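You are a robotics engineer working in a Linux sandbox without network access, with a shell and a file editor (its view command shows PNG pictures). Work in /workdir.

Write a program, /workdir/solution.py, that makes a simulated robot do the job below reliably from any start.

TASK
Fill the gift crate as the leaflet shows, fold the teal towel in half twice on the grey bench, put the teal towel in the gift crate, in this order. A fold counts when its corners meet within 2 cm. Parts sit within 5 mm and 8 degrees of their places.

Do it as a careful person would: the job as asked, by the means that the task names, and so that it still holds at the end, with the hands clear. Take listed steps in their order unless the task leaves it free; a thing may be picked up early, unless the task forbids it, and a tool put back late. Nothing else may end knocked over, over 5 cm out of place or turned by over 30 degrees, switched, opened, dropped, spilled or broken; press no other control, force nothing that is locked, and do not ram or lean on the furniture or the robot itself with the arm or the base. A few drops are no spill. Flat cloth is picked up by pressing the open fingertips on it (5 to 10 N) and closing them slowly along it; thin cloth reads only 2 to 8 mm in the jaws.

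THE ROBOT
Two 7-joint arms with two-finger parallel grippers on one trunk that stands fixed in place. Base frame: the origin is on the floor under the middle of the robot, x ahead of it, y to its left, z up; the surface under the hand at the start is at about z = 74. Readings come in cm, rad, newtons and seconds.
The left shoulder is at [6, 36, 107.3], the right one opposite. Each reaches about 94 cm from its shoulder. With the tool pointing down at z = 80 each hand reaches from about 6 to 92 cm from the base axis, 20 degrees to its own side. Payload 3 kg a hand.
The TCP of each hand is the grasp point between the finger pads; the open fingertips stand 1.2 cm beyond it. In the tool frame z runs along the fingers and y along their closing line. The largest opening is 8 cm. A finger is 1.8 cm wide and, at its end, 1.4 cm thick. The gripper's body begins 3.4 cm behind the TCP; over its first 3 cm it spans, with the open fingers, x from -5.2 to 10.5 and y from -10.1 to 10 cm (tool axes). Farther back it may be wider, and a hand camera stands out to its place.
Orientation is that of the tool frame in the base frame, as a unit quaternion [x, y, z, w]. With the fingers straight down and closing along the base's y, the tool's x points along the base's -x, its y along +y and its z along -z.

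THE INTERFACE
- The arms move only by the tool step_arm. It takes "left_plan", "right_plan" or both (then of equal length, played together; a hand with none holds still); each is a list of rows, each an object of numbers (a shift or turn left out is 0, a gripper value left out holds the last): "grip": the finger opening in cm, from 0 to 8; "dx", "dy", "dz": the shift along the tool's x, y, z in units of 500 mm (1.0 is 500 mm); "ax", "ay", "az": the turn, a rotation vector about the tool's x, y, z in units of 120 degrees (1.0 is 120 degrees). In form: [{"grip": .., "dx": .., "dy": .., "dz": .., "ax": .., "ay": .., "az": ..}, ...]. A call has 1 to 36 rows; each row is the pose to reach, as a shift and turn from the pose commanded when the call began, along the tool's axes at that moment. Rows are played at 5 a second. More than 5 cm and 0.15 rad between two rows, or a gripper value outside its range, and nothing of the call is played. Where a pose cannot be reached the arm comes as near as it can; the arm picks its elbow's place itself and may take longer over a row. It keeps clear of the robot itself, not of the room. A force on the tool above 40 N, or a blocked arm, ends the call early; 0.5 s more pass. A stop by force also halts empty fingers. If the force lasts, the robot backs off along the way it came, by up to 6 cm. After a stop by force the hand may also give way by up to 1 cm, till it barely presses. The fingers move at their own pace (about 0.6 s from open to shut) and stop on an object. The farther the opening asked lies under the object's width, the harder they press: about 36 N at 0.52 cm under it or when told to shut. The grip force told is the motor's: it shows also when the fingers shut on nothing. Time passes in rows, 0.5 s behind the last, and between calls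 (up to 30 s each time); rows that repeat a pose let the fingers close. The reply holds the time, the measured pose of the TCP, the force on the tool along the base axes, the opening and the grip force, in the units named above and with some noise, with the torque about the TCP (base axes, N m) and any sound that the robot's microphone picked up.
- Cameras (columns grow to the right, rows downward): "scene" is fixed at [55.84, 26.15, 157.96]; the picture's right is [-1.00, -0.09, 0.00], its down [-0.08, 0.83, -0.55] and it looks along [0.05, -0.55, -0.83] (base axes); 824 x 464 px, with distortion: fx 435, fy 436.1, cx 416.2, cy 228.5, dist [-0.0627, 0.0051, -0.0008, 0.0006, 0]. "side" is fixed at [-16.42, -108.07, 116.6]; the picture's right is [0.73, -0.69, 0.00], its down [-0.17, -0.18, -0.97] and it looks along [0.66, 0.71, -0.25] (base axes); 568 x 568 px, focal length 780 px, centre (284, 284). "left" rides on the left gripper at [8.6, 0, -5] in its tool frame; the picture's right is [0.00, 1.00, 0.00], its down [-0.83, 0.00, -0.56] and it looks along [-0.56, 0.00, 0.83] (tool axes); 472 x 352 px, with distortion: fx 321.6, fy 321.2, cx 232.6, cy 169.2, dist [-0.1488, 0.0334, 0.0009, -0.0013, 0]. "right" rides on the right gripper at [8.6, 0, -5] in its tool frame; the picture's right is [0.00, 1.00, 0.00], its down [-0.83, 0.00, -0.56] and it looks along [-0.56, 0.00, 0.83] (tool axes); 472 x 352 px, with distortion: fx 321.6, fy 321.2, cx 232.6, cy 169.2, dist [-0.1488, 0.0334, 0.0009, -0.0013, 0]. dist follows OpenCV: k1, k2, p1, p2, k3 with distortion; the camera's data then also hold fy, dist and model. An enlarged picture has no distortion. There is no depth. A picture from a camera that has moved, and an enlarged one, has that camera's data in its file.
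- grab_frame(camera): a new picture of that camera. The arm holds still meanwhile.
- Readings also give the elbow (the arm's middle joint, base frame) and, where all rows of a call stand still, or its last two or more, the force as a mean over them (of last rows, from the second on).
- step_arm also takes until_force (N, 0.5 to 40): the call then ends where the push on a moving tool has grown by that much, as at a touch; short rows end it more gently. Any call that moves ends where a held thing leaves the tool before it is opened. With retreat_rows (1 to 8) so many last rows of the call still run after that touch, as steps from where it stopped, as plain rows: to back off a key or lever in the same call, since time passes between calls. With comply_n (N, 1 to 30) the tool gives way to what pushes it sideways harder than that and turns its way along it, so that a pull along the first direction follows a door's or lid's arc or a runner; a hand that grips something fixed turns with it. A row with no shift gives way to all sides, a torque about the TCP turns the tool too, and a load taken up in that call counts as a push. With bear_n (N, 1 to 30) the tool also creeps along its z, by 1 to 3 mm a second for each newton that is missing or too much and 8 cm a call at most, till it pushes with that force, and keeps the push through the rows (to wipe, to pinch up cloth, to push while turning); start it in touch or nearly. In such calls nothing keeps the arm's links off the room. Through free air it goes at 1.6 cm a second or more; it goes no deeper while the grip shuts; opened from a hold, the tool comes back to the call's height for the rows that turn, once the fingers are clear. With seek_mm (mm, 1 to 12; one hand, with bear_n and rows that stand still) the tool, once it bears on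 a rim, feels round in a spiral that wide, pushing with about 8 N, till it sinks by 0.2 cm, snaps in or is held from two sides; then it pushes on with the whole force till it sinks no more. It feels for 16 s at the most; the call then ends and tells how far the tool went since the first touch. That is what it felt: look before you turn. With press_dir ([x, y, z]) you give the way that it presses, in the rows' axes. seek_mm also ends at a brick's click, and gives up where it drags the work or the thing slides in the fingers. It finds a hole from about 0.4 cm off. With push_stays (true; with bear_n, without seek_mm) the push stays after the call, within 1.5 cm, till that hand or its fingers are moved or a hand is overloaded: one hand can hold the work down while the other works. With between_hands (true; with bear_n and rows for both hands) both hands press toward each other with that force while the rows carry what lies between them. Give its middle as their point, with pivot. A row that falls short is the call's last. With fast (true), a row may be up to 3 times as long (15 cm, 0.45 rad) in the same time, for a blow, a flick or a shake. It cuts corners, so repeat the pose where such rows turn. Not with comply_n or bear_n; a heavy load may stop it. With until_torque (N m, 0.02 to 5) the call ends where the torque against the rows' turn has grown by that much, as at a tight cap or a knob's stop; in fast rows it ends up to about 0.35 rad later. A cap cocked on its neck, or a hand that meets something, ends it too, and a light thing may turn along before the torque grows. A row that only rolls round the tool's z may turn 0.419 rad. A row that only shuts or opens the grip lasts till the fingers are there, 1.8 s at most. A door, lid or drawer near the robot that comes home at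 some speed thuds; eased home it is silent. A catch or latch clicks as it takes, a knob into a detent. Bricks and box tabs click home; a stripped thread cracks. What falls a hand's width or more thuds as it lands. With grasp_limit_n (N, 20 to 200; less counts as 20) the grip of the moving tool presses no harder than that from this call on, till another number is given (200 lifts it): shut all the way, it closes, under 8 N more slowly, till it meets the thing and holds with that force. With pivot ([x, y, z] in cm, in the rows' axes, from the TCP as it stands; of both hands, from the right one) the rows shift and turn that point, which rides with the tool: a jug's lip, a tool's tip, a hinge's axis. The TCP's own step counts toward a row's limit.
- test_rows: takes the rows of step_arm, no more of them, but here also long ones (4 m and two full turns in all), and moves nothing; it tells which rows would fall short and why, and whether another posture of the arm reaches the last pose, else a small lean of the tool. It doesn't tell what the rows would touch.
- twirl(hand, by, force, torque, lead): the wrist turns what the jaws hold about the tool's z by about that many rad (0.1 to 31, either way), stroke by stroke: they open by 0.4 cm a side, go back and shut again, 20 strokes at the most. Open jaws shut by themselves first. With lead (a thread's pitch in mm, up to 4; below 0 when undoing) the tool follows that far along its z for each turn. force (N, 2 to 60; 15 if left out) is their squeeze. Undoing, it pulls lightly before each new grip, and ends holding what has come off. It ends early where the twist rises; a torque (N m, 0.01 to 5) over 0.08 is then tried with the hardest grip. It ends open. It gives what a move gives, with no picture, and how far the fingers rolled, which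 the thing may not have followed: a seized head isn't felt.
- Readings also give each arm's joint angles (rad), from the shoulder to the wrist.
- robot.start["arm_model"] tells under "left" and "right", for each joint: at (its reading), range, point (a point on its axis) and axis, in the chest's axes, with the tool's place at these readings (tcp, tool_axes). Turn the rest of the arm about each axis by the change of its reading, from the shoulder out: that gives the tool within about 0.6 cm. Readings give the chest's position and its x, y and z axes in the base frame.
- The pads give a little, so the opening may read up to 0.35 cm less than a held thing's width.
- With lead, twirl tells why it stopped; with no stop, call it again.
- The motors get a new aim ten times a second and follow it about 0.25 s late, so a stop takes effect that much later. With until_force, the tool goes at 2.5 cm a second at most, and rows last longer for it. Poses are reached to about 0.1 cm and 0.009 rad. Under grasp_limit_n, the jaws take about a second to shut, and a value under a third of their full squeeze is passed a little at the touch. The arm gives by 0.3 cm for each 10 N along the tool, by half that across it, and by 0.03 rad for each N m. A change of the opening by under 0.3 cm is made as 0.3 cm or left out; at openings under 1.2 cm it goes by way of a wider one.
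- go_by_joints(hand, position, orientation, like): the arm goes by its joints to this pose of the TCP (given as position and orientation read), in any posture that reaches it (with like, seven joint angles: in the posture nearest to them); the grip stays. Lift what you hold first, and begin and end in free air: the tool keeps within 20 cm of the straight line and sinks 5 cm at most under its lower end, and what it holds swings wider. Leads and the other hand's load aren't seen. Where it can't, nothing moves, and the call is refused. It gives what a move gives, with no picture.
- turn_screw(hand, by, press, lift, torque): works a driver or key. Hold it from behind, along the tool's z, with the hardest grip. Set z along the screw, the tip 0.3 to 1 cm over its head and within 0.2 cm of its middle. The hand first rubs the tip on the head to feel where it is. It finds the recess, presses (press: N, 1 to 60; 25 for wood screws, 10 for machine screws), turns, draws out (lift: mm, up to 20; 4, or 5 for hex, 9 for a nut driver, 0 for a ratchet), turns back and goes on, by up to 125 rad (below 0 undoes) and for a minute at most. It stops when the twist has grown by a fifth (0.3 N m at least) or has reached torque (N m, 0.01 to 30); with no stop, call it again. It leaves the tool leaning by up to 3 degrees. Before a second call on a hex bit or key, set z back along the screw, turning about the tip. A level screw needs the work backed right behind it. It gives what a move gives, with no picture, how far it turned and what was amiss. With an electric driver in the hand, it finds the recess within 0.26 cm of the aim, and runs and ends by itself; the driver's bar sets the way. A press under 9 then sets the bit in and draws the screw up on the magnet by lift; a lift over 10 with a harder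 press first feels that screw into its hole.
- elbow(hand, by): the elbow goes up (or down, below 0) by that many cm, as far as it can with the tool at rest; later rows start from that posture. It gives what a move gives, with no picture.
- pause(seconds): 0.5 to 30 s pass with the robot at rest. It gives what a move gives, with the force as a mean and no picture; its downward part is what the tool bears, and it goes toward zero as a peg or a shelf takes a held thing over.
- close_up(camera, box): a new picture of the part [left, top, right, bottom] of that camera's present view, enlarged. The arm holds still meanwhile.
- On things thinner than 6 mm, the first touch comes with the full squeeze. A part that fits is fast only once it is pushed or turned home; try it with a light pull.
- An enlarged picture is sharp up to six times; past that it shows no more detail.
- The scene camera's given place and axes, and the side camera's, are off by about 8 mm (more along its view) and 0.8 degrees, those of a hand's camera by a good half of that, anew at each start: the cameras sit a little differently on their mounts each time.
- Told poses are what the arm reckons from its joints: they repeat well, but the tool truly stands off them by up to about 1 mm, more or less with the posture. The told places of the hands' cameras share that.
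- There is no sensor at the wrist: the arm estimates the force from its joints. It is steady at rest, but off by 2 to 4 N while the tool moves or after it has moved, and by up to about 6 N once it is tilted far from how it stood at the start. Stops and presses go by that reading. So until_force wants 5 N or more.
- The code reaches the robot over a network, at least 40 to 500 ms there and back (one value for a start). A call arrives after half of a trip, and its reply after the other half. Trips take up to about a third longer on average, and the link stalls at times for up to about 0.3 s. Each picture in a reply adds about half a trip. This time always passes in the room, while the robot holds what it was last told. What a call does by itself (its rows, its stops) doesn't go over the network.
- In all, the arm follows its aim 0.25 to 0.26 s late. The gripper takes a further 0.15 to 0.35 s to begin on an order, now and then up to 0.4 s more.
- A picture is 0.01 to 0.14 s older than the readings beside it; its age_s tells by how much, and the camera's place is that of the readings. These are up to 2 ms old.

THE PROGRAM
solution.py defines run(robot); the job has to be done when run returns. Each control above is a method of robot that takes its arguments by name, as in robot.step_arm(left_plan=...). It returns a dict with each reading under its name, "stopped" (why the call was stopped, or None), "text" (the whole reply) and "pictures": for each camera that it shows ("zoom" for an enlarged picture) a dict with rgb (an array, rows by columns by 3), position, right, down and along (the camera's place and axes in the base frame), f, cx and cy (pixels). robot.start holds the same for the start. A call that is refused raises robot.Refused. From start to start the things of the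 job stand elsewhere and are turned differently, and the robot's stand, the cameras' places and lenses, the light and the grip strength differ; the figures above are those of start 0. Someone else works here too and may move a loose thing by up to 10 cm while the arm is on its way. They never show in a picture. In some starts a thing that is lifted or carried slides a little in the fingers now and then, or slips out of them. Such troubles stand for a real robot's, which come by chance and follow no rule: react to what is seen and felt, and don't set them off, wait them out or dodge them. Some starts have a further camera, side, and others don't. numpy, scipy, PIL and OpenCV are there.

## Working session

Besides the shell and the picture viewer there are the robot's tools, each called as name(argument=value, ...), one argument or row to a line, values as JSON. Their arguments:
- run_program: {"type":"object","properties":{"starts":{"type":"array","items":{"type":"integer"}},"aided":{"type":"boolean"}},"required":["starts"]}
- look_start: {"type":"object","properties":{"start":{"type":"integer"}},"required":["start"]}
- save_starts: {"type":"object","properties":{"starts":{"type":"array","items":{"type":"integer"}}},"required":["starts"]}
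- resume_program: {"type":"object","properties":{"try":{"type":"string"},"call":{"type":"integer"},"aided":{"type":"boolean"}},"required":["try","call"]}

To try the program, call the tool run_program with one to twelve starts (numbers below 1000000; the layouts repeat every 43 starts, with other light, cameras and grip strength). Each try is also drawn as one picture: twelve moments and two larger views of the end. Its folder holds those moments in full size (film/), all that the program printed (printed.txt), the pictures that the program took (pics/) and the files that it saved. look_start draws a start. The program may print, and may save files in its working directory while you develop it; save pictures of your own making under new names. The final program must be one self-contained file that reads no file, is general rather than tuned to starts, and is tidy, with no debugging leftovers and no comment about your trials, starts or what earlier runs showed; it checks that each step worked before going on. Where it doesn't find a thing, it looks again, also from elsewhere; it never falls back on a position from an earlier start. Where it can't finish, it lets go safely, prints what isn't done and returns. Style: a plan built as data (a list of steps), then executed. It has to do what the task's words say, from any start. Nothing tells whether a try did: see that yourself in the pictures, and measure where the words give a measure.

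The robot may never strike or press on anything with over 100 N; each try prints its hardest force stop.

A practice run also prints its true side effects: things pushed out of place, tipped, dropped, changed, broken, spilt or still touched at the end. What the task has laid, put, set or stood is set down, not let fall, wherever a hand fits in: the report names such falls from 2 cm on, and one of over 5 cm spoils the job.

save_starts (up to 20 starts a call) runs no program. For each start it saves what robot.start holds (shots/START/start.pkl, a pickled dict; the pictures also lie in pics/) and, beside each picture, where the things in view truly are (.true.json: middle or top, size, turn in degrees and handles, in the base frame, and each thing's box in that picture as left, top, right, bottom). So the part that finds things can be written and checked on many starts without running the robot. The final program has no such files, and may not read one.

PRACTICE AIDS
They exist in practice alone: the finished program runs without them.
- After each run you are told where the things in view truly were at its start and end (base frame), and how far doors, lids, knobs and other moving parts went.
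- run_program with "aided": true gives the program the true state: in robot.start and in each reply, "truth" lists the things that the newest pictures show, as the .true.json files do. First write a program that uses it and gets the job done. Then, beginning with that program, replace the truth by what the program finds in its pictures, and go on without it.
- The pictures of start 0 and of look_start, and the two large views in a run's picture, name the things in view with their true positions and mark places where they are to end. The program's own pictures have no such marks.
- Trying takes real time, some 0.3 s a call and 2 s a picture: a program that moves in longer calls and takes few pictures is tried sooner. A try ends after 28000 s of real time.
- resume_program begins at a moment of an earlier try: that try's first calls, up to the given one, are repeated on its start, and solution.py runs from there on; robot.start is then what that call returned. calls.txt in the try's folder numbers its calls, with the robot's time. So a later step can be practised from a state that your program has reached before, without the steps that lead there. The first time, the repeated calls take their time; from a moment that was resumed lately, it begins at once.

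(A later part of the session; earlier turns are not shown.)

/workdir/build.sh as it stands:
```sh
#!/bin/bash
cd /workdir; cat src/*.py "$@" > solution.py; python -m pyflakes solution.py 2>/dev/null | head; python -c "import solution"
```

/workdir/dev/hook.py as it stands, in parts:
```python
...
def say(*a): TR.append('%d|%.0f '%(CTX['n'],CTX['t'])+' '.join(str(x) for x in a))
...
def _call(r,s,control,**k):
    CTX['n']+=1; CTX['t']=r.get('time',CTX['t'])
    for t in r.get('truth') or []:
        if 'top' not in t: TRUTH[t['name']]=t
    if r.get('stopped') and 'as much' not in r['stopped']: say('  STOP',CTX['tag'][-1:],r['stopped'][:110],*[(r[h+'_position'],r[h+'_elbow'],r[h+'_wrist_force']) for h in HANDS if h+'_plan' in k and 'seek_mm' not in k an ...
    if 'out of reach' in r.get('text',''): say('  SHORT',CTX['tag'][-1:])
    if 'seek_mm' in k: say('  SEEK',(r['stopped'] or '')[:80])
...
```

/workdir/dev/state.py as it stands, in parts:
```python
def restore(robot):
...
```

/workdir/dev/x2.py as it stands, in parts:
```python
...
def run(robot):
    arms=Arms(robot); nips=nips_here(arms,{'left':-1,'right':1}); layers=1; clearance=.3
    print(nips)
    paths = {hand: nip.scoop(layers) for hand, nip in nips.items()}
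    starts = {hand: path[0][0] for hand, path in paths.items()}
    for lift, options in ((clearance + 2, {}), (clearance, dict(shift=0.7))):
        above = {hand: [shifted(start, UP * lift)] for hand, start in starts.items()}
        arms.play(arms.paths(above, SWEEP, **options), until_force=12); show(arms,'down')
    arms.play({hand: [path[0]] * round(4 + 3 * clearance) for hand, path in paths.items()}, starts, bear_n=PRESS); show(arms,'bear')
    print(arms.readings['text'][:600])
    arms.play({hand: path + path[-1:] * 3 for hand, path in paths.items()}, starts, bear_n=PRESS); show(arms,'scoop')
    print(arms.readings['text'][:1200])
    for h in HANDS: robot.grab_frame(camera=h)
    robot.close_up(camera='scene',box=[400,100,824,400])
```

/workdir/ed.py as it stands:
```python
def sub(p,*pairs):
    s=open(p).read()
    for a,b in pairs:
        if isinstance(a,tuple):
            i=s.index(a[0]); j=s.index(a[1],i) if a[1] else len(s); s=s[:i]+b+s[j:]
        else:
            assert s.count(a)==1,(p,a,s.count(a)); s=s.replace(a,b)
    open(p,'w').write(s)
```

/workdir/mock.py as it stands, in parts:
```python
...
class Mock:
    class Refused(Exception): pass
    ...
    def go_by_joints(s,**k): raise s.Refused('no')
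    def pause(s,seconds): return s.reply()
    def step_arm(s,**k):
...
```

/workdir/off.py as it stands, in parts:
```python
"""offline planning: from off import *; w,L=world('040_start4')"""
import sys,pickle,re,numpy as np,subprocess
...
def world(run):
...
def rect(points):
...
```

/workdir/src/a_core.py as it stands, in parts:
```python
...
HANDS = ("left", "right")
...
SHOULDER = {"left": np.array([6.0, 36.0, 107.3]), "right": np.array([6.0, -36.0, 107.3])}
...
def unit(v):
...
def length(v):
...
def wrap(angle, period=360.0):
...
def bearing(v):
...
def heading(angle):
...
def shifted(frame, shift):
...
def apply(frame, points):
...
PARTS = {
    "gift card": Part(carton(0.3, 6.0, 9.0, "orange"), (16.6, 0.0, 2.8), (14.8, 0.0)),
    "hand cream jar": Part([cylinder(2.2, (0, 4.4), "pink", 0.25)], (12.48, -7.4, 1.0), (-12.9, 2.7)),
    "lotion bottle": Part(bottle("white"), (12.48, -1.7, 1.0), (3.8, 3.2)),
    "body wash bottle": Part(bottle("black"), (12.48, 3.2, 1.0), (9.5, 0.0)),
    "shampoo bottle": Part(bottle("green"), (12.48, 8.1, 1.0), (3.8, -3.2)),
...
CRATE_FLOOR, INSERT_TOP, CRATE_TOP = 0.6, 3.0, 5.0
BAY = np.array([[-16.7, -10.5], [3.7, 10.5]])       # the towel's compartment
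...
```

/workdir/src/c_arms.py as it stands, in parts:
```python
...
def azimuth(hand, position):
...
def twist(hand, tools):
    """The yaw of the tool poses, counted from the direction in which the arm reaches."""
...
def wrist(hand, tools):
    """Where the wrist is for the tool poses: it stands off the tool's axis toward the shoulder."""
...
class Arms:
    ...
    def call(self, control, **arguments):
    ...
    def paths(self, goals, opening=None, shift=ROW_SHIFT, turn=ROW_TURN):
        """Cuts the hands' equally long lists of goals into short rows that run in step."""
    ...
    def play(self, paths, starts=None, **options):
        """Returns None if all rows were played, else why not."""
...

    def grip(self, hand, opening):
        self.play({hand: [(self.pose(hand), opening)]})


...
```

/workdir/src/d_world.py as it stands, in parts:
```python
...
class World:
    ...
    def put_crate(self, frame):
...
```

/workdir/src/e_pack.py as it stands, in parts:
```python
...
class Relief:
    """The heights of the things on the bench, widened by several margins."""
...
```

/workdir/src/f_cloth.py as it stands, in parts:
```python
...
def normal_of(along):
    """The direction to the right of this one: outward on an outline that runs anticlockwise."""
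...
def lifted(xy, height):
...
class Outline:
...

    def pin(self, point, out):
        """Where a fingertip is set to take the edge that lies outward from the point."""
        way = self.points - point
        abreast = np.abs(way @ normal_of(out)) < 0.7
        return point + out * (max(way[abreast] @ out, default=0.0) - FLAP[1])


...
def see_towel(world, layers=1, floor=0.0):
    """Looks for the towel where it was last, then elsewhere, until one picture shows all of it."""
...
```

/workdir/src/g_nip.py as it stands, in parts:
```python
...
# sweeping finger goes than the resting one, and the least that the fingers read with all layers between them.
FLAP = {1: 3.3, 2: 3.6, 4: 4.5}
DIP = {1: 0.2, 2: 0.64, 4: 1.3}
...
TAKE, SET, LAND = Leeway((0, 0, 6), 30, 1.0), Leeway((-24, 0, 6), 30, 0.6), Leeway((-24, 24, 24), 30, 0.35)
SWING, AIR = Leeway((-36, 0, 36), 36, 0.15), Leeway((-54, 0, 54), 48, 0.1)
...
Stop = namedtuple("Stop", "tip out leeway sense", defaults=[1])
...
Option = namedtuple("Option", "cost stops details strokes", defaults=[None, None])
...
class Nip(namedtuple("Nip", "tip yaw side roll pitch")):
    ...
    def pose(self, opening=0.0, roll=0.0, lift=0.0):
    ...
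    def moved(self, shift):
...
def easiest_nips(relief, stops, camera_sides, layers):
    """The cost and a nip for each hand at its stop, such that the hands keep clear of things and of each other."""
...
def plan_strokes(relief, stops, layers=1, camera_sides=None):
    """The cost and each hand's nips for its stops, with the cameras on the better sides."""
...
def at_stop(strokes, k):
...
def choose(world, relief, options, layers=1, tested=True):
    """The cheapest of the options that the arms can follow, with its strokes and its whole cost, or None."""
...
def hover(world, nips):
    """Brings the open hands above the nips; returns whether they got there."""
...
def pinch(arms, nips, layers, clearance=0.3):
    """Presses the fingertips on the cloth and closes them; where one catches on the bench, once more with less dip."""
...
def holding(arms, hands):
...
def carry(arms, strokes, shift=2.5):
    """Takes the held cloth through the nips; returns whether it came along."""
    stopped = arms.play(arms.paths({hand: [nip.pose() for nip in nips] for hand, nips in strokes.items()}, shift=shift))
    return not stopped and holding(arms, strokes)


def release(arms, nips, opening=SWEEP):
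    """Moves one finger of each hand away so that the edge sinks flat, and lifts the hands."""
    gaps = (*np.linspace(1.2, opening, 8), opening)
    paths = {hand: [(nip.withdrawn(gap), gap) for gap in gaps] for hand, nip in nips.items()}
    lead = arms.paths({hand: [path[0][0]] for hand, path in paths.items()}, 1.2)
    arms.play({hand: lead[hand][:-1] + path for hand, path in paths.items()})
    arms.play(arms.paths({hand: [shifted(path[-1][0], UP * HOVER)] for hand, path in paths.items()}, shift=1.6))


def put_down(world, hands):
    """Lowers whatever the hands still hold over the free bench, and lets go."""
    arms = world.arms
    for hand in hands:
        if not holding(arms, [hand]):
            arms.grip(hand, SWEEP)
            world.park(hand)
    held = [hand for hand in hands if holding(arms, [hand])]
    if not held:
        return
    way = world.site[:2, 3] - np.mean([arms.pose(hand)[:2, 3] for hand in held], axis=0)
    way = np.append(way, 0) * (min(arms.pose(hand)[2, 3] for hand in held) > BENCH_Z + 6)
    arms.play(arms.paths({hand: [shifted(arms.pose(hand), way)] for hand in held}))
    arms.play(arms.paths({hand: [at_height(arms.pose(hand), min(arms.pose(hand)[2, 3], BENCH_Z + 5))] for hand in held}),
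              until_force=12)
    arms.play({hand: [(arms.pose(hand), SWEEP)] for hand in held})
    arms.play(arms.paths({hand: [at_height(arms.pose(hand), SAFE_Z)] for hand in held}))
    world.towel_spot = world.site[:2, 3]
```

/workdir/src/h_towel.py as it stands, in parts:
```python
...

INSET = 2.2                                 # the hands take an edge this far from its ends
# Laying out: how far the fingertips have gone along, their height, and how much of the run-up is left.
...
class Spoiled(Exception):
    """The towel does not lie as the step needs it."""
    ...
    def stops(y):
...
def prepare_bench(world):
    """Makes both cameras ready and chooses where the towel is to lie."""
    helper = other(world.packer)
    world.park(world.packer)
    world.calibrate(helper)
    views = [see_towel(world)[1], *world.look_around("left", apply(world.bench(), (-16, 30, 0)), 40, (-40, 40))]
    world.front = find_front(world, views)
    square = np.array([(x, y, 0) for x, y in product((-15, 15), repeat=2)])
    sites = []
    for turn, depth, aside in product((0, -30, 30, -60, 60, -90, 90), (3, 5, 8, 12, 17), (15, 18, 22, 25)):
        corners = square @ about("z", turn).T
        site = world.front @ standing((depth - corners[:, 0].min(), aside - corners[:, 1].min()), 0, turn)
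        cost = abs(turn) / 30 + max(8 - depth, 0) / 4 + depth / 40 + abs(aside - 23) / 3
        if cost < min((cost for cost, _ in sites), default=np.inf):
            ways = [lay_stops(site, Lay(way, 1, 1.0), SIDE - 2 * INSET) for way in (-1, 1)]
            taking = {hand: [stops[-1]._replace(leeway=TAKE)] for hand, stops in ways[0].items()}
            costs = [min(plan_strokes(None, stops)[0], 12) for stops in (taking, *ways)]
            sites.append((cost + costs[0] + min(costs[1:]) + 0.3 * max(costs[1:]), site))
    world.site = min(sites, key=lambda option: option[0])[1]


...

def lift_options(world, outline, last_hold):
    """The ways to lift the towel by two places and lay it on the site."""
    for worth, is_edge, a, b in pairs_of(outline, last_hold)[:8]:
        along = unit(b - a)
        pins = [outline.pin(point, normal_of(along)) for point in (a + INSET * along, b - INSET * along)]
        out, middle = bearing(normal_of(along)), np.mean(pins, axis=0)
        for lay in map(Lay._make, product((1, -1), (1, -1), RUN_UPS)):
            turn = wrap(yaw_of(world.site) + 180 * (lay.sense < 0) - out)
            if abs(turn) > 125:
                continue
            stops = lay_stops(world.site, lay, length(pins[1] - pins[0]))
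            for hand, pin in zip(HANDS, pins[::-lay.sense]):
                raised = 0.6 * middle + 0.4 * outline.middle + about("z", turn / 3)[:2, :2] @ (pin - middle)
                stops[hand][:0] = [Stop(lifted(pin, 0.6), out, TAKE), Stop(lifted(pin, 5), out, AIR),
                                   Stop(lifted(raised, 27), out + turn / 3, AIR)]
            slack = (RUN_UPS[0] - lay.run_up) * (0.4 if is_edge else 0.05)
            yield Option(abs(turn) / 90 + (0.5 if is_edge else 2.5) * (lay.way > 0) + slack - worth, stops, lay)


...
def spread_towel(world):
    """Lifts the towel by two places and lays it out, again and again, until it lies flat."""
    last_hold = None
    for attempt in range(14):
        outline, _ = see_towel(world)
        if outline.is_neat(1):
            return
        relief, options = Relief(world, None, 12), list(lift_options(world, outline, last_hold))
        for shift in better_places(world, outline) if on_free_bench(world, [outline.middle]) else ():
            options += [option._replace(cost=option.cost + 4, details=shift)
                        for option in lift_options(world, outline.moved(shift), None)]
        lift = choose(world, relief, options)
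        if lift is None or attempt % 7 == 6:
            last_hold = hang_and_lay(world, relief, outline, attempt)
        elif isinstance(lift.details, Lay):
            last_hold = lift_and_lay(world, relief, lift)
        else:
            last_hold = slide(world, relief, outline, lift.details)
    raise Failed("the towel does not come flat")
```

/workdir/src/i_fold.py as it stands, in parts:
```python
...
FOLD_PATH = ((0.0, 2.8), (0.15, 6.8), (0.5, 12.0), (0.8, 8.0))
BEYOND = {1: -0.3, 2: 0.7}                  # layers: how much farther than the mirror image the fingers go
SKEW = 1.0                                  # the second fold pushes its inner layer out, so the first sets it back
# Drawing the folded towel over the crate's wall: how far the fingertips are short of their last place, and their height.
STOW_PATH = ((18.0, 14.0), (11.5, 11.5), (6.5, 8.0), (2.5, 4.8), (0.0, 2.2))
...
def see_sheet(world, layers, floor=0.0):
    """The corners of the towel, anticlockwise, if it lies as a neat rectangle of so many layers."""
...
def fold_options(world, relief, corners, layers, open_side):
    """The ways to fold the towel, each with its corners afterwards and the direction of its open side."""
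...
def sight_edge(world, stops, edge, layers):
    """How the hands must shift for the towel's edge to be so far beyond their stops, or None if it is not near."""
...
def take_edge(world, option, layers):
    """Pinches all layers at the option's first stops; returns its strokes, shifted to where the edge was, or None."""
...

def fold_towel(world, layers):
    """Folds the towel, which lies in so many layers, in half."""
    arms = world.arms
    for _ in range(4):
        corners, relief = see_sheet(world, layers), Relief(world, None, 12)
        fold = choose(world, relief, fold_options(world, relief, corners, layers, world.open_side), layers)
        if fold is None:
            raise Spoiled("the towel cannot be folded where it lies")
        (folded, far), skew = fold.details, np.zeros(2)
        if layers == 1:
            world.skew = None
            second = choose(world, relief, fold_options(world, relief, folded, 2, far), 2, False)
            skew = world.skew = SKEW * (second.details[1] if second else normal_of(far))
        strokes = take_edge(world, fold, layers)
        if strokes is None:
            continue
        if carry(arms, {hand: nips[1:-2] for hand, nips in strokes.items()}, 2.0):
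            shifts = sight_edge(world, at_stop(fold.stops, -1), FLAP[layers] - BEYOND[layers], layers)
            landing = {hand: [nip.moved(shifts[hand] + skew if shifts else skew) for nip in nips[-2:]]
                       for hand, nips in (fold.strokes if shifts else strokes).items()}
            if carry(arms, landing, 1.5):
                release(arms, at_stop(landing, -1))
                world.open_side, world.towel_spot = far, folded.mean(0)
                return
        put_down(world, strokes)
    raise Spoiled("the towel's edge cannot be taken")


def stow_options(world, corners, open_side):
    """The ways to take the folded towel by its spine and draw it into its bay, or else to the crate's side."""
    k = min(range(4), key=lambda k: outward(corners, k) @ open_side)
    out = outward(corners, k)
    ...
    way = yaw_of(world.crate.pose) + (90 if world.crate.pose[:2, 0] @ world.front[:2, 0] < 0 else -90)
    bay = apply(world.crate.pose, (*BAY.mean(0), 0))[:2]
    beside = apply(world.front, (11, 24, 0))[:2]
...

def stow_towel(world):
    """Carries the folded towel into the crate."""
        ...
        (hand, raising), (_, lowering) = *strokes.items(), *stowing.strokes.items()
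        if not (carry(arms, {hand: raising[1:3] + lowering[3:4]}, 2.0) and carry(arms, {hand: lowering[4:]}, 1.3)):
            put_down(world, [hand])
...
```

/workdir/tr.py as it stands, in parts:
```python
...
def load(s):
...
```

```bash
cd /workdir && grep -n "class Relief" -A48 src/e_pack.py src/d_world.py | cut -d- -f3- | cut -c1-140; cat > t_w.py <<'E'
from off import *
for run in ('040_start4','040_start29'):
  w,L=world(run); o=[l for l in L if l.get('layers')==4][-1]; c=rect(o['outline'])
  for packed in (0,1):
    if packed:
        w.packed=set(PARTS); w.put_crate(w.crate.pose)
    rl=Relief(w,None,12)
    for op in stow_options(w,c,heading(90)):
        cost,s=plan_strokes(rl,op.stops,4); h=list(op.stops)[0]
        print(h,op.details[1],'%.1f %.1f'%(op.cost,cost),[[round(easiest_nips(rl,{h:st},(sd,),4)[0]) if np.isfinite(easiest_nips(rl,{h:st},(sd,),4)[0]) else 'x' for st in op.stops[h]] for sd in (1,-1)] if not s else '')
E
python t_w.py
```

```text
src/e_pack.py:11:class Relief:
    """The heights of the things on the bench, widened by several margins."""

    CELL, SPAN, MARGINS = 0.15, 51.0, (1, 3, 6, 40)

    def __init__(self, world, but, aside=-12):
        bodies, centre = [*world.bodies(but), world.leaflet()], apply(world.bench(), (0, aside, 0))
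        self.corner = centre[:2] - self.SPAN
        steps = np.arange(0, 2 * self.SPAN, self.CELL)
        grid = np.stack(np.meshgrid(steps, steps, [BENCH_Z], indexing="ij"), -1).reshape(-1, 3) + (*self.corner, 0)
        eye = np.append(centre[:2], 1e5)
        rays = unit(grid - eye)
        heights = (eye[2] + cast(bodies, eye, rays)[0] * rays[:, 2]).reshape(len(steps), -1).astype(np.float32)
        kernels = [cv2.getStructuringElement(cv2.MORPH_ELLIPSE, (2 * m + 1, 2 * m + 1)) for m in self.MARGINS]
        self.maps = np.array([cv2.dilate(heights, kernel) for kernel in kernels])

    def gaps(self, points, margin):
        """How high the points are above the map with this number."""
        cells = np.clip((points[..., :2] - self.corner) / self.CELL + 0.5, 0, self.maps.shape[1] - 1).astype(np.int32)
        return points[..., 2] - self.maps[margin][cells[..., 0], cells[..., 1]]

    def crowding(self, tools, opening):
        """The cost of how near the hand comes to things at the tool poses."""
        skin = hand_skin(opening)
        points, finger = apply_each(tools, skin), skin[:, 2] > -3.39
        near = self.gaps(points, 1)
        blocked = np.minimum(self.gaps(points[:, finger], 0).min(1), near[:, ~finger].min(1)) < -0.02
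        return np.where(blocked, np.inf, 1.0 * (near.min(1) < 0.25) + 0.4 * (self.gaps(points, 2).min(1) < 0.55))


def faces_of(part):
    """The pairs of faces that the pads can press: frame (closing along y), width, half sizes, cost."""
    (thick, wide, _), tall = part.half, part.height / 2
    if len(part.solids) > 1:
        return [(pose(UP * 3.3), 3.2, 0.25, 3.1, 0.0), (pose(UP * 8.0), 2.2, 0.25, 0.8, 0.3)]
    middle = pose(UP * tall)
    if part.round:
        faces, end = [(middle, 2 * wide, 0.25, tall, 0.0)], (0.8 * wide, 0.8 * wide)
    else:
        faces, end = [(middle, 2 * wide, thick, tall, 0.25 * (thick > 0.5)),
                      (middle @ pose(axes=about("z", 90)), 2 * thick, wide, tall, 1.0 * (thick < 0.5))], (thick, wide)
    if part.height < 7:
        faces += [(middle @ pose(axes=about("x", way)), part.height, *end, 0.0) for way in (-90, 90)]
    return faces


@lru_cache(None)
def grips_of(name):
    """All ways to have the part between the pads; deep holds with much contact are cheap."""
left 0.6 0.0 inf [['x', 0, 0, 0, 0, 0, 0, 'x'], ['x', 0, 0, 0, 0, 0, 0, 'x']]
left 0.0 8.0 inf [['x', 0, 0, 0, 0, 0, 0, 'x'], ['x', 0, 0, 0, 0, 0, 0, 'x']]
right 0.6 0.0 inf [['x', 0, 0, 0, 0, 0, 0, 'x'], ['x', 0, 0, 0, 0, 0, 0, 'x']]
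right 0.0 8.0 inf [['x', 0, 0, 0, 0, 0, 0, 'x'], ['x', 0, 0, 0, 0, 0, 0, 'x']]
left 0.6 0.0 inf [['x', 0, 0, 0, 0, 0, 0, 1], ['x', 0, 0, 0, 0, 0, 0, 1]]
left 0.0 8.0 inf [['x', 0, 0, 0, 0, 0, 0, 'x'], ['x', 0, 0, 0, 0, 0, 0, 'x']]
right 0.6 0.0 inf [['x', 0, 0, 0, 0, 0, 0, 1], ['x', 0, 0, 0, 0, 0, 0, 1]]
right 0.0 8.0 inf [['x', 0, 0, 0, 0, 0, 0, 'x'], ['x', 0, 0, 0, 0, 0, 0, 'x']]
left 0.6 0.0 inf [[0, 0, 0, 0, 0, 0, 0, 'x'], [0, 0, 0, 0, 0, 0, 0, 'x']]
left 0.0 8.0 inf [[0, 0, 0, 0, 0, 0, 0, 'x'], [0, 0, 0, 0, 0, 0, 0, 'x']]
right 0.6 0.0 inf [[1, 0, 0, 0, 0, 0, 0, 'x'], [1, 0, 0, 0, 0, 0, 0, 'x']]
right 0.0 8.0 inf [[1, 0, 0, 0, 0, 0, 0, 'x'], [1, 0, 0, 0, 0, 0, 0, 'x']]
left 0.6 0.0 0.7 
left 0.0 8.0 inf [[0, 0, 0, 0, 0, 0, 0, 'x'], [0, 0, 0, 0, 0, 0, 0, 'x']]
right 0.6 0.0 1.6 
right 0.0 8.0 inf [[1, 0, 0, 0, 0, 0, 0, 'x'], [1, 0, 0, 0, 0, 0, 0, 'x']]
```

```bash
cd /workdir && grep STOP runs/040_start42/trace.txt | cut -c1-330 | sed 's/the commanded pose is now the measured one//; s/stopped in row//' | head -5; python - <<'E'
import pickle,numpy as np
np.set_printoptions(suppress=True,precision=2,linewidth=170)
st=pickle.load(open('shots/42/start.pkl','rb')); m=st['arm_model']
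for j in m['left']['joints'] if 'joints' in m['left'] else m['left']: print(j)
print(st['left_joint angles'],st['left_elbow'],list(st['pictures']))
E
```

```text
53|88   STOP ['carry']  10 (left hand): the arm was blocked (forearm on something outside); the commanded pose is now t ([70.23, 29.56, 98.27], [27.39, 49.0, 128.21], [0.5, -1.3, -2.1]) ([69.19, 5.8, 98.31], [29.69, -23.17, 125.81], [1.8, 1.0, -0.9])
54|89   STOP ['put_down']  2 (left hand): the arm was blocked;  ([70.15, 29.46, 98.13], [27.49, 49.01, 128.09], [-0.8, -1.4, -1.7]) ([69.2, 5.74, 98.29], [29.72, -23.29, 125.8], [1.0, 0.5, -0.3])
55|92   STOP ['put_down']  2 (left hand): the arm was blocked (forearm on something outside); the commanded pose is now th ([70.21, 29.3, 95.04], [28.1, 48.08, 128.09], [-0.8, 0.4, -0.8]) ([69.2, 5.8, 94.74], [30.2, -22.98, 125.0], [1.3, 1.0, -0.7])
93|173   STOP ['carry']  7 (left hand): the arm was blocked;  ([75.4, 35.01, 102.64], [29.49, 48.39, 126.4], [-0.3, 1.8, -2.6]) ([74.13, -0.32, 102.54], [31.7, -25.41, 124.4], [0.2, -0.6, 0.5])
94|174   STOP ['put_down']  2 (left hand): the arm was blocked;  ([73.94, 34.66, 102.68], [28.41, 48.82, 127.3], [0.4, -1.6, -0.4]) ([72.5, -0.11, 102.57], [30.71, -25.9, 126.1], [1.5, -0.8, 1.8])
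at
range
point
axis
slides
tcp
tool_axes
[0.314, 0.072, 0.077, 2.021, -0.007, 1.049, 0.393] [15.81, 32.18, 138.19] ['scene', 'right', 'left', 'side']
```

View /workdir/runs/040_start42/film.png

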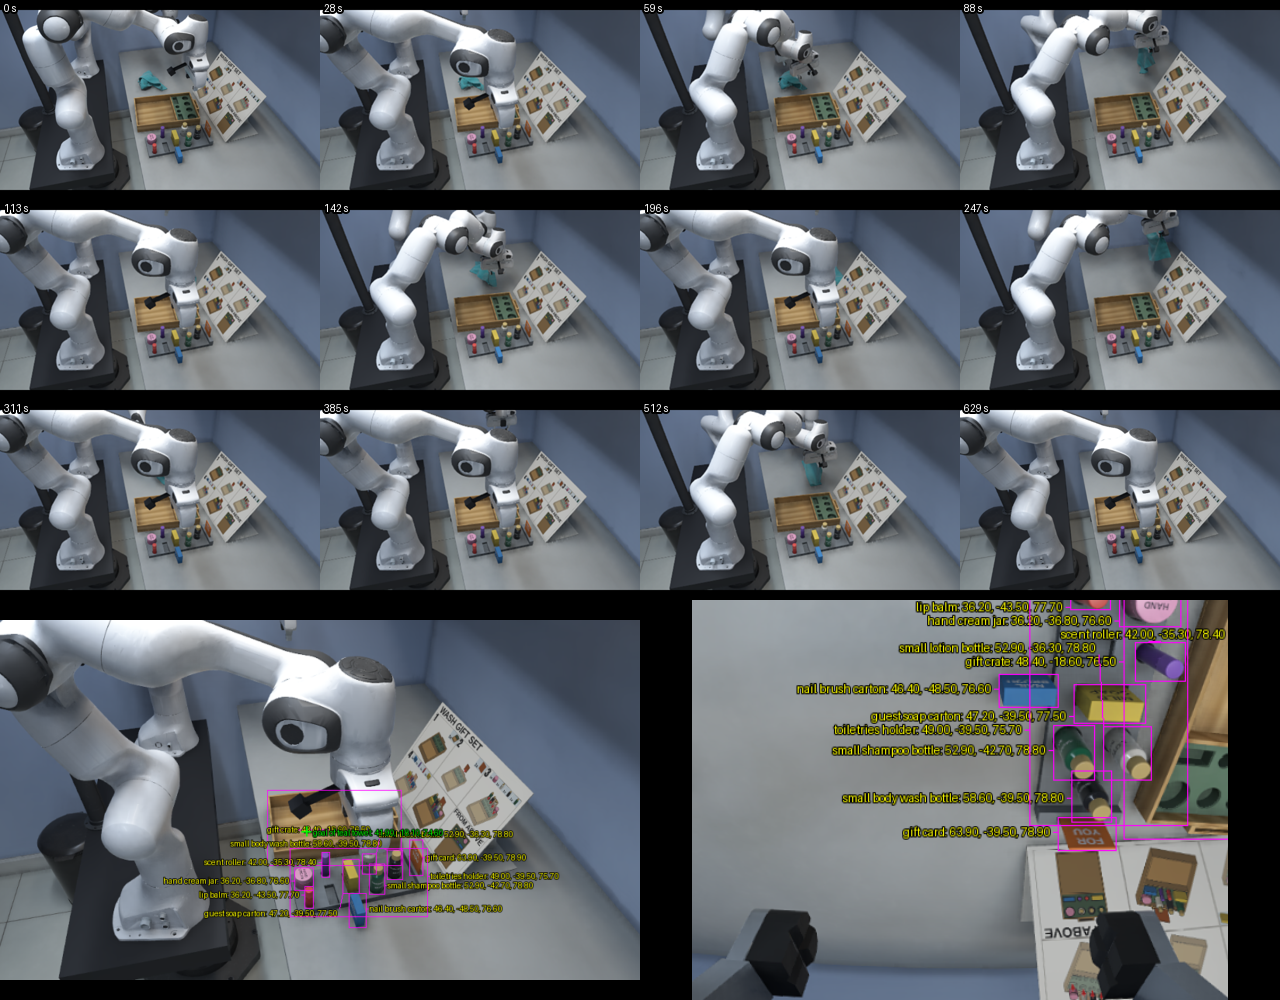

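```bash
cd /workdir && ls shots/42 shots/42/pics runs/040_start42/film; python mont.py v/a.png 3 0.7 shots/42/pics/*side.png runs/040_start42/film/*0088* runs/040_start42/film/*0247* 2>&1 | tail -1; cat shots/42/pics/*scene.json | tr -d ' \n' | cut -c1-300
```

```text
runs/040_start42/film:
00_0s.png
01_28s.png
02_59s.png
03_88s.png
04_113s.png
05_142s.png
06_196s.png
07_247s.png
08_311s.png
09_385s.png
10_512s.png
11_629s.png

shots/42:
pics
start.pkl

shots/42/pics:
000_left.json
000_left.png
000_left.true.json
000_right.json
000_right.png
000_right.true.json
000_scene.json
000_scene.png
000_scene.true.json
000_side.json
000_side.png
000_side.true.json

{"position":[24.45,-108.97,165.87],"right":[0.9713,-0.238,0.0],"down":[-0.1542,-0.6295,-0.7615],"along":[0.1812,0.7396,-0.6482],"f":595.1,"cx":416.2,"cy":228.5,"fy":596.6,"dist":[-0.0627,0.0051,-0.0008,0.0006,0],"model":"radial","age_s":0.042}
```

```bash
cd /workdir && python - <<'E'
import cv2,numpy as np
ims=[cv2.imread(p) for p in ('shots/42/pics/000_side.png','runs/040_start42/film/03_88s.png')]
cv2.imwrite('v/a.png',np.hstack([cv2.resize(i,None,fx=420/i.shape[0],fy=420/i.shape[0]) for i in ims]))
E
```

```text
(no output)
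```

View /workdir/v/a.png

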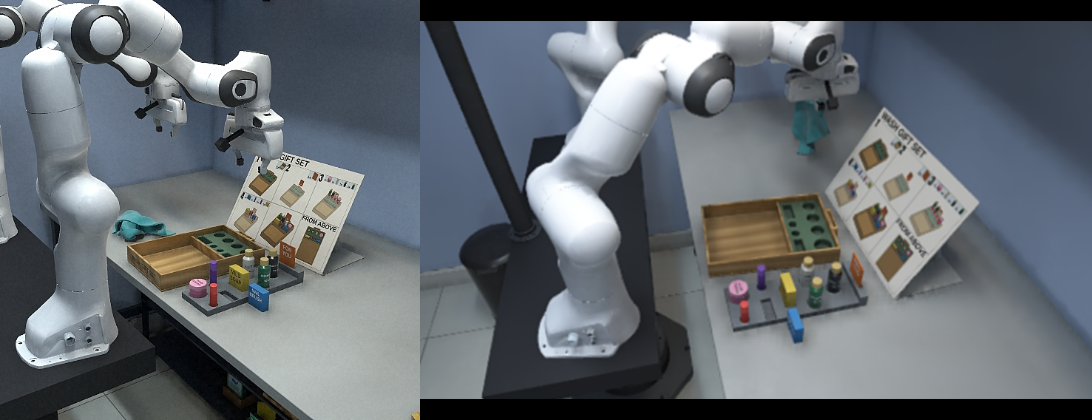

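```bash
cd /workdir && python - <<'E'
from ed import sub
sub('dev/hook.py',("    if 'out of reach' in r.get('text','')","""    for h in HANDS:
        q=r.get(h+'_joint angles')
        if q and abs(q[2]-CTX.get(h,0))>.2 and max(abs(q[2]),abs(CTX.get(h,0)))>.4: CTX[h]=q[2]; say('  q3',h,'%.1f'%q[2],CTX['tag'][-1:],control[:2],'ey%.0f'%r[h+'_elbow'][1],'tw%.0f'%twist(h,s.pose(h)))
    if 'out of reach' in r.get('text','')"""))
E
sed -n 40,60p runs/040_start42/calls.txt | tr '\n' ';'; head -8 runs/040_start42/trace.txt | cut -c1-150
python mklab.py 040_start42; cat > dev/l1.py <<'E'

def run(robot):
    w=restore(robot); a=w.arms
    def J(t): print(t,*[(np.round(a.readings[h+'_joint angles'],1),round(a.readings[h+'_elbow'][1])) for h in HANDS])
    J('start')
    outline,_=see_towel(w); rl=Relief(w,None,12)
    lift=choose(w,rl,list(lift_options(w,outline,None))); first=at_stop(lift.strokes,0)
    print([[(int(n.roll),int(n.pitch)) for n in s] for s in lift.strokes.values()])
    hover(w,first); J('hover'); pinch(a,first,1,1.2); J('pinch')
    for k in range(1,len(lift.strokes['left'])):
        r=carry(a,{h:n[k:k+1] for h,n in lift.strokes.items()},3.0); J(k)
        if a.readings['left_elbow'][1]>42: print(a.call('elbow',hand='left',by=10)['text'][:100]); J('up')
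E
./build.sh dev/state.py dev/lab.py dev/l1.py dev/hook.py dev/towel.py
```

```text
40 54.5 s test_rows;41 59.3 s step_arm;42 61.9 s step_arm;43 63.2 s step_arm;44 65.4 s step_arm;45 69.2 s step_arm;46 74.8 s step_arm;47 76.7 s step_arm;48 77.9 s step_arm;49 79.1 s step_arm;50 80.3 s step_arm;51 81.5 s step_arm;52 82.7 s step_arm;53 83.9 s step_arm;54 88.4 s step_arm;55 89.2 s step_arm;56 92.3 s step_arm;57 94.1 s step_arm;58 95.1 s step_arm;59 100.1 s step_arm;60 101.3 s step_arm;19|22 stock right worst (0.2999251070154617, 'gift card')
33|45 see L1 area 204 [14.47 22.78] gap 6.6 open 0.24 top 79.9 LOG 14
37|51 site [23. 37.] 0 front [ 29.89 -17.91] -2.0 [True, True]
39|54 see L1 area 204 [14.39 22.65] gap 6.5 open 0.24 top 79.9 LOG 17
39|54 chose -11.2 (-1, 1, 6.0) [('l', 1, 24, 0, 178), ('r', -1, 24, 0, 178)] 
44|69 pinch [('left', 0.83, 75.95, 0, 0, -44), ('right', 0.62, 75.94, 0, 0, 72)]
52|84 stretch 17.9 23.6
53|88   STOP ['carry'] stopped in row 10 (left hand): the arm was blocked (forearm on something outside); the commanded pose is now t ([70.23, 29.56, 
```

resume_program(
  try="040_start42",
  call=38,
  aided=true,
)

```text
start 42: the program ran to its end; ended at 85 s after 16 calls; force stops 0; side effects: face towel is still touched; picture: runs/044_start42/film.png
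truly, at the start (base frame, cm): gift crate middle [48.4, -18.6, 76.5], turned -94.0 degrees; small shampoo bottle middle [52.9, -42.7, 78.8], turned -90.0 degrees; small body wash bottle middle [58.6, -39.5, 78.8], turned -90.0 degrees; small lotion bottle middle [52.9, -36.3, 78.8], turned -90.0 degrees; hand cream jar middle [36.2, -36.8, 76.6], turned -90.0 degrees; guest soap carton middle [47.2, -39.5, 77.5], turned -90.0 degrees; lip balm middle [36.2, -43.5, 77.7], turned -90.0 degrees; scent roller middle [42.0, -35.3, 78.4], turned -90.0 degrees; nail brush carton middle [46.4, -48.5, 76.6], turned -90.0 degrees; gift card middle [63.9, -39.5, 78.9], turned -90.0 degrees; teal towel middle [44.4, 12.4, 76.3], its own corners [[37.7, 9.5, 76.5], [42.9, 16.8, 74.3], [37.3, 14.5, 74.3], [54.5, 3.1, 74.3]], 24% lying open; grey bench top [68.5, -33.5, 74.0], turned -90.0 degrees; gift crate top [41.9, -18.1, 74.6], turned -94.0 degrees; toiletries holder middle [49.0, -39.5, 75.7], turned -90.0 degrees; gift set leaflet middle [80.0, -24.0, 87.3], turned -87.0 degrees
truly, at the end (base frame, cm): gift crate middle [48.4, -18.6, 76.5], turned -94.0 degrees; small shampoo bottle middle [52.9, -42.7, 78.8], turned -90.0 degrees; small body wash bottle middle [58.6, -39.5, 78.8], turned -90.0 degrees; small lotion bottle middle [52.9, -36.3, 78.8], turned -90.0 degrees; hand cream jar middle [36.2, -36.8, 76.6], turned -90.0 degrees; guest soap carton middle [47.2, -39.5, 77.5], turned -90.0 degrees; lip balm middle [36.2, -43.5, 77.7], turned -90.0 degrees; scent roller middle [42.0, -35.3, 78.4], turned -90.0 degrees; nail brush carton middle [46.4, -48.5, 76.6], turned -90.0 degrees; gift card middle [63.9, -39.5, 78.9], turned -90.0 degrees; teal towel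 middle [54.1, 24.6, 75.1], its own corners [[70.6, 32.0, 75.0], [57.4, 19.9, 76.6], [50.1, 29.5, 74.3], [63.7, 17.0, 74.3]], 48% lying open; grey bench top [68.5, -33.5, 74.0], turned -90.0 degrees; gift crate top [41.9, -18.1, 74.6], turned -94.0 degrees
start (array([ 0.6,  0.1, -0. ,  1.7,  0. ,  1.8, -0. ]), 29) (array([-0.3, -0.5, -0.2,  2.4, -0.1,  1.2, -0.4]), -36)
[[(0, 0), (0, 0), (0, 0), (0, 0), (0, 0), (0, 0), (0, 0), (24, 0), (24, 0)], [(0, 0), (0, 0), (0, 0), (12, 12), (12, 6), (0, 0), (0, 0), (24, 0), (24, 0)]]
hover (array([ 0.5,  0.2, -0.2,  2.6,  0.1,  0.4, -0.9]), 31) (array([ 0.5,  0.6,  0.2,  1.9, -0.2,  0.7, -1.2]), -23)
pinch (array([ 0.3,  0.4,  0.1,  2.6,  0.3,  0.3, -1. ]), 29) (array([ 0.5,  0.7,  0.2,  1.9, -0.2,  0.7, -1.2]), -21)
1 (array([ 0.5,  0.2, -0.1,  2.7,  0.1,  0.2, -0.9]), 29) (array([ 0.5,  0.6,  0.2,  2. , -0.2,  0.6, -1.1]), -22)
2 (array([ 0.5, -0.4, -0.1,  2.6, -0. ,  0.9, -0.9]), 38) (array([ 0.5,  0.1,  0.3,  2.1, -0. ,  1. , -1.1]), -29)
3 (array([ 0.3,  0.5, -0.2,  1.4,  0.1,  1.3, -1.5]), 31) (array([ 0.5,  0.8,  0.2,  1. , -0.1,  1.1, -0.9]), -22)
4 (array([ 0.3,  0.5, -0.2,  1.5,  0.1,  1.1, -1.6]), 31) (array([ 0.5,  0.8,  0.2,  1. , -0.2,  1.1, -0.9]), -21)
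5 (array([ 0.4,  0.3, -0.2,  1.9,  0.1,  0.9, -1.5]), 31) (array([ 0.5,  0.8,  0.2,  1.2, -0.1,  1.2, -0.8]), -21)
6 (array([ 0.4,  0.2, -0.2,  2.4,  0.1,  0.6, -1.5]), 32) (array([ 0.6,  0.6,  0.2,  1.7, -0.1,  0.8, -0.7]), -21)
7 (array([ 0.4,  0.4, -0.2,  2.8,  0.1, -0.4, -1.4]), 29) (array([ 1.1,  0.6, -0.3,  2.1, -0.7,  0.3,  0. ]), -15)
8 (array([ 0.6,  0.5, -0.3,  2.9,  0. , -0.6, -1.3]), 26) (array([ 1.2,  0.6, -0.3,  2.1, -0.8,  0.2,  0.2]), -13)
```

```bash
cd /workdir && cat > dev/l1.py <<'E'

def run(robot):
    w=restore(robot); a=w.arms
    def J(t): print(t,*[(np.round(a.readings[h+'_joint angles'],1),np.round(a.readings[h+'_elbow']),np.round(a.pose(h)[:3,3],1)) for h in HANDS[:1]],a.readings['time'])
    J('start')
    try: print(a.call('elbow',hand='left',by=10)['text'][:150]); J('up')
    except robot.Refused as e: print(e)
    try: print(a.call('elbow',hand='left',by=10)['text'][:150]); J('up')
    except robot.Refused as e: print(e)
    print(a.play(a.paths({h:[shifted(a.pose(h),(-12,0,-10))] for h in HANDS},shift=2))); J('on')
    print(a.play(a.paths({h:[shifted(a.pose(h),(-10,0,-8))] for h in HANDS},shift=2))); J('on')
E
./build.sh dev/state.py dev/lab.py dev/l1.py dev/hook.py dev/towel.py
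```

```text
(no output)
```

resume_program(
  try="040_start42",
  call=54,
  aided=true,
)

```text
start 42: the program ran to its end; ended at 95 s after 4 calls; force stops 0; side effects: face towel is still touched; picture: runs/045_start42/film.png
truly, at the start (base frame, cm): gift crate middle [48.4, -18.6, 76.5], turned -94.0 degrees; small shampoo bottle middle [52.9, -42.7, 78.8], turned -90.0 degrees; small body wash bottle middle [58.6, -39.5, 78.8], turned -90.0 degrees; small lotion bottle middle [52.9, -36.3, 78.8], turned -90.0 degrees; hand cream jar middle [36.2, -36.8, 76.6], turned -90.0 degrees; guest soap carton middle [47.2, -39.5, 77.5], turned -90.0 degrees; lip balm middle [36.2, -43.5, 77.7], turned -90.0 degrees; scent roller middle [42.0, -35.3, 78.4], turned -90.0 degrees; nail brush carton middle [46.4, -48.5, 76.6], turned -90.0 degrees; gift card middle [63.9, -39.5, 78.9], turned -90.0 degrees; teal towel middle [44.4, 12.4, 76.3], its own corners [[37.7, 9.5, 76.5], [42.9, 16.8, 74.3], [37.3, 14.5, 74.3], [54.5, 3.1, 74.3]], 24% lying open; grey bench top [68.5, -33.5, 74.0], turned -90.0 degrees; gift crate top [41.9, -18.1, 74.6], turned -94.0 degrees; toiletries holder middle [49.0, -39.5, 75.7], turned -90.0 degrees; gift set leaflet middle [80.0, -24.0, 87.3], turned -87.0 degrees
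truly, at the end (base frame, cm): gift crate middle [48.4, -18.6, 76.5], turned -94.0 degrees; small shampoo bottle middle [52.9, -42.7, 78.8], turned -90.0 degrees; small body wash bottle middle [58.6, -39.5, 78.8], turned -90.0 degrees; small lotion bottle middle [52.9, -36.3, 78.8], turned -90.0 degrees; hand cream jar middle [36.2, -36.8, 76.6], turned -90.0 degrees; guest soap carton middle [47.2, -39.5, 77.5], turned -90.0 degrees; lip balm middle [36.2, -43.5, 77.7], turned -90.0 degrees; scent roller middle [42.0, -35.3, 78.4], turned -90.0 degrees; nail brush carton middle [46.4, -48.5, 76.6], turned -90.0 degrees; gift card middle [63.9, -39.5, 78.9], turned -90.0 degrees; teal towel middle [53.5, 20.5, 75.9], its own corners [[66.7, 17.6, 74.3], [60.8, 24.0, 75.2], [52.3, 24.8, 74.3], [48.5, 1.0, 74.4]], 54% lying open; gift crate top [41.9, -18.1, 74.6], turned -94.0 degrees; gift set leaflet middle [80.0, -24.0, 87.3], turned -87.0 degrees
start (array([-0.9,  0.8,  1.2,  1.7, -0.8,  1.2, -1.1]), array([ 27.,  49., 128.]), array([70.2, 29.6, 98.2])) 88.4
time: 89.9
left_position: [70.26, 29.58, 98.28]
left_orientation: [0.72, 0.694, 0.002, 0.002]
left_wrist_force: [-0.2, -0.4, -1.9]
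left_moment: [-0.15
up (array([-0.5,  0.5,  0.7,  1.8, -0.3,  1. , -1.3]), array([ 26.,  41., 133.]), array([70.3, 29.6, 98.3])) 89.9
time: 91.1
left_position: [70.24, 29.59, 98.26]
left_orientation: [0.72, 0.694, 0.002, 0.002]
left_wrist_force: [-0.9, -1.5, -1.5]
left_moment: [-0.13
up (array([-0.3,  0.4,  0.4,  1.8, -0.2,  1. , -1.4]), array([ 26.,  38., 133.]), array([70.2, 29.6, 98.3])) 91.1
None
on (array([-0.3,  0.3,  0.4,  2.3, -0.2,  0.6, -1.4]), array([ 22.,  38., 136.]), array([58.3, 29.6, 88.2])) 93.3
None
on (array([-0.3,  0.3,  0.3,  2.6, -0.3,  0.3, -1.2]), array([ 22.,  37., 136.]), array([48.2, 29.7, 80.3])) 95.3
```

```bash
cd /workdir && mkdir -p bak/src5 && cp src/*.py bak/src5/ && python - <<'E'
from ed import sub
sub('src/c_arms.py',("    def grip(self, hand, opening):",'''    def raise_elbow(self, hand):
        """Lifts an elbow that has swung aside while the hand stays where it is."""
        for _ in range(2):
            aside = heading(azimuth(hand, wrist(hand, self.pose(hand))) + 90)
            if abs((self.readings[hand + "_elbow"] - SHOULDER[hand])[:2] @ aside) > 8:
                with suppress(self.robot.Refused):
                    self.call("elbow", hand=hand, by=10)

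    def grip(self, hand, opening):'''))
sub('src/g_nip.py',("FLAP = {1: 3.3, 2: 3.6, 4: 4.5}","FLAP = {1: 2.8, 2: 3.7, 4: 4.5}"),("4: 0.9}","4: 0.75}"),
 (('    stopped = arms.play(arms.paths({hand: [nip.pose()','\n\ndef release'),'''    for nips in zip(*strokes.values()):
        for hand in strokes:
            arms.raise_elbow(hand)
        if arms.play(arms.paths({hand: [nip.pose()] for hand, nip in zip(strokes, nips)}, shift=shift)):
            return False
    return holding(arms, strokes)
'''),
 ('''    arms = world.arms
    for hand in hands:
        if not holding(arms, [hand]):''','''    arms = world.arms
    for hand in hands:
        arms.raise_elbow(hand)
        if not holding(arms, [hand]):'''))
sub('src/f_cloth.py',("def pin(self, point, out):","def pin(self, point, out, flap):"),("default=0.0) - FLAP[1])","default=0.0) - flap)"))
sub('src/h_towel.py',("INSET = 2.2 ","DEEP_FLAP = 4.5                             # what is taken of an edge that does not lie flat\nINSET = 2.2 "),
 ("(15, 18, 22, 25)","(16, 19, 22, 25, 28)"),("abs(aside - 23) / 3","abs(aside - 25) / 4"),
 ("def lift_options(world, outline, last_hold):","def lift_options(world, outline, last_hold, deep):"),
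 ('''        along = unit(b - a)
        pins = [outline.pin(point, normal_of(along)) for''','''        along, flap = unit(b - a), FLAP[1] if is_edge and not deep else DEEP_FLAP
        pins = [outline.pin(point, normal_of(along), flap) for'''),
 ("        relief, options = Relief(world, None, 12), list(lift_options(world, outline, last_hold))",
  "        relief, options = Relief(world, None, 12), list(lift_options(world, outline, last_hold, last_hold is None))"),
 ("outline.moved(shift), None)]","outline.moved(shift), None, True)]"))
sub('src/i_fold.py',("BEYOND = {1: -0.3, 2: 0.7} ","BEYOND = {1: -0.3, 2: 1.1} "),("SKEW = 1.0 ","SKEW = 0.85"),
 (('def fold_towel','def stow_options'),'''def skews_for(world, relief, fold):
    """How each hand sets the top layer askew in the first fold, to suit the easiest second fold."""
    (folded, far), world.skew = fold.details, None
    across = normal_of(far)
    longer = folded + 1.5 * np.outer(np.sign((folded - folded.mean(0)) @ across), across)
    second = choose(world, relief, fold_options(world, relief, longer, 2, far), 2, False)
    world.skew = -SKEW * second.details[1] if second else SKEW * across
    return {hand: world.skew - 0.45 * SKEW * far * np.sign((stops[-1].tip[:2] - folded.mean(0)) @ world.skew)
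            for hand, stops in fold.stops.items()}


def fold_towel(world, layers):
    """Folds the towel, which lies in so many layers, in half."""
    arms = world.arms
    for _ in range(4):
        corners, relief = see_sheet(world, layers), Relief(world, None, 12)
        fold = choose(world, relief, fold_options(world, relief, corners, layers, world.open_side), layers)
        if fold is None:
            raise Spoiled("the towel cannot be folded where it lies")
        skews = skews_for(world, relief, fold) if layers == 1 else dict.fromkeys(HANDS, np.zeros(2))
        strokes = take_edge(world, fold, layers)
        if strokes is None:
            continue
        swing = {hand: nips[1:4] + [nip.moved(share * skews[hand]) for nip, (share, _) in zip(nips[4:], FOLD_PATH[2:])]
                 for hand, nips in strokes.items()}
        if carry(arms, swing, 2.0):
            shifts = sight_edge(world, at_stop(fold.stops, -1), FLAP[layers] - BEYOND[layers], layers)
            landing = {hand: [nip.moved(skews[hand] + (shifts[hand] if shifts else 0)) for nip in nips[-2:]]
                       for hand, nips in (fold.strokes if shifts else strokes).items()}
            if carry(arms, landing, 1.5):
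                release(arms, at_stop(landing, -1))
                world.towel_spot, world.open_side = fold.details[0].mean(0), fold.details[1]
                return
        put_down(world, strokes)
    raise Spoiled("the towel's edge cannot be taken")


'''),
 (('    bay = apply(world.crate.pose','def stow_towel'),'''    bay = apply(world.crate.pose, (*BAY.mean(0), 0))[:2] - 0.4 * heading(way)
    beside, short = apply(world.front, (11, 32, 0))[:2], wrap(way - bearing(out))
    for hand, turn, (middle, floor, cost) in product(HANDS, (short, short - 360 * np.sign(short)),
                                                     ((bay, CRATE_FLOOR, 0), (beside, 0.0, 8))):
        if length(middle - corners.mean(0)) < 6 or abs(turn) > 225:
            continue
        last = middle + (pin - corners.mean(0)) @ out * heading(way)
        stops = [Stop(lifted(pin, 1.5), bearing(out), TAKE), Stop(lifted(pin, 4.5), bearing(out), SWING),
                 Stop(lifted(pin - 2 * out, 14), bearing(out), SWING),
                 Stop(lifted(pin - 2 * out, 14), bearing(out) + turn / 2, SWING)]
        stops += [Stop(lifted(last - back * heading(way) * (1 if floor else 0.6), floor + z), way, SWING if back else LAND)
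                  for back, z in STOW_PATH]
        yield Option(cost + abs(turn) / 120, {hand: stops}, (middle, floor))


'''),
 ("raising[1:3] + lowering[3:4]}, 2.0) and carry(arms, {hand: lowering[4:]}, 1.3)","raising[1:4] + lowering[4:5]}, 2.0) and carry(arms, {hand: lowering[5:]}, 1.3)"))
sub('mock.py',("    def pause(s,seconds)","    def elbow(s,**k): raise s.Refused('no')\n    def pause(s,seconds)"))
E
grep -n "skew" bak/src5/i_fold.py
```

```text
54:        elif abs(along @ open_side) > 0.7 and (world.skew is None or outward(corners, k) @ world.skew < 0):
114:        (folded, far), skew = fold.details, np.zeros(2)
116:            world.skew = None
118:            skew = world.skew = SKEW * (second.details[1] if second else normal_of(far))
124:            landing = {hand: [nip.moved(shifts[hand] + skew if shifts else skew) for nip in nips[-2:]]
```

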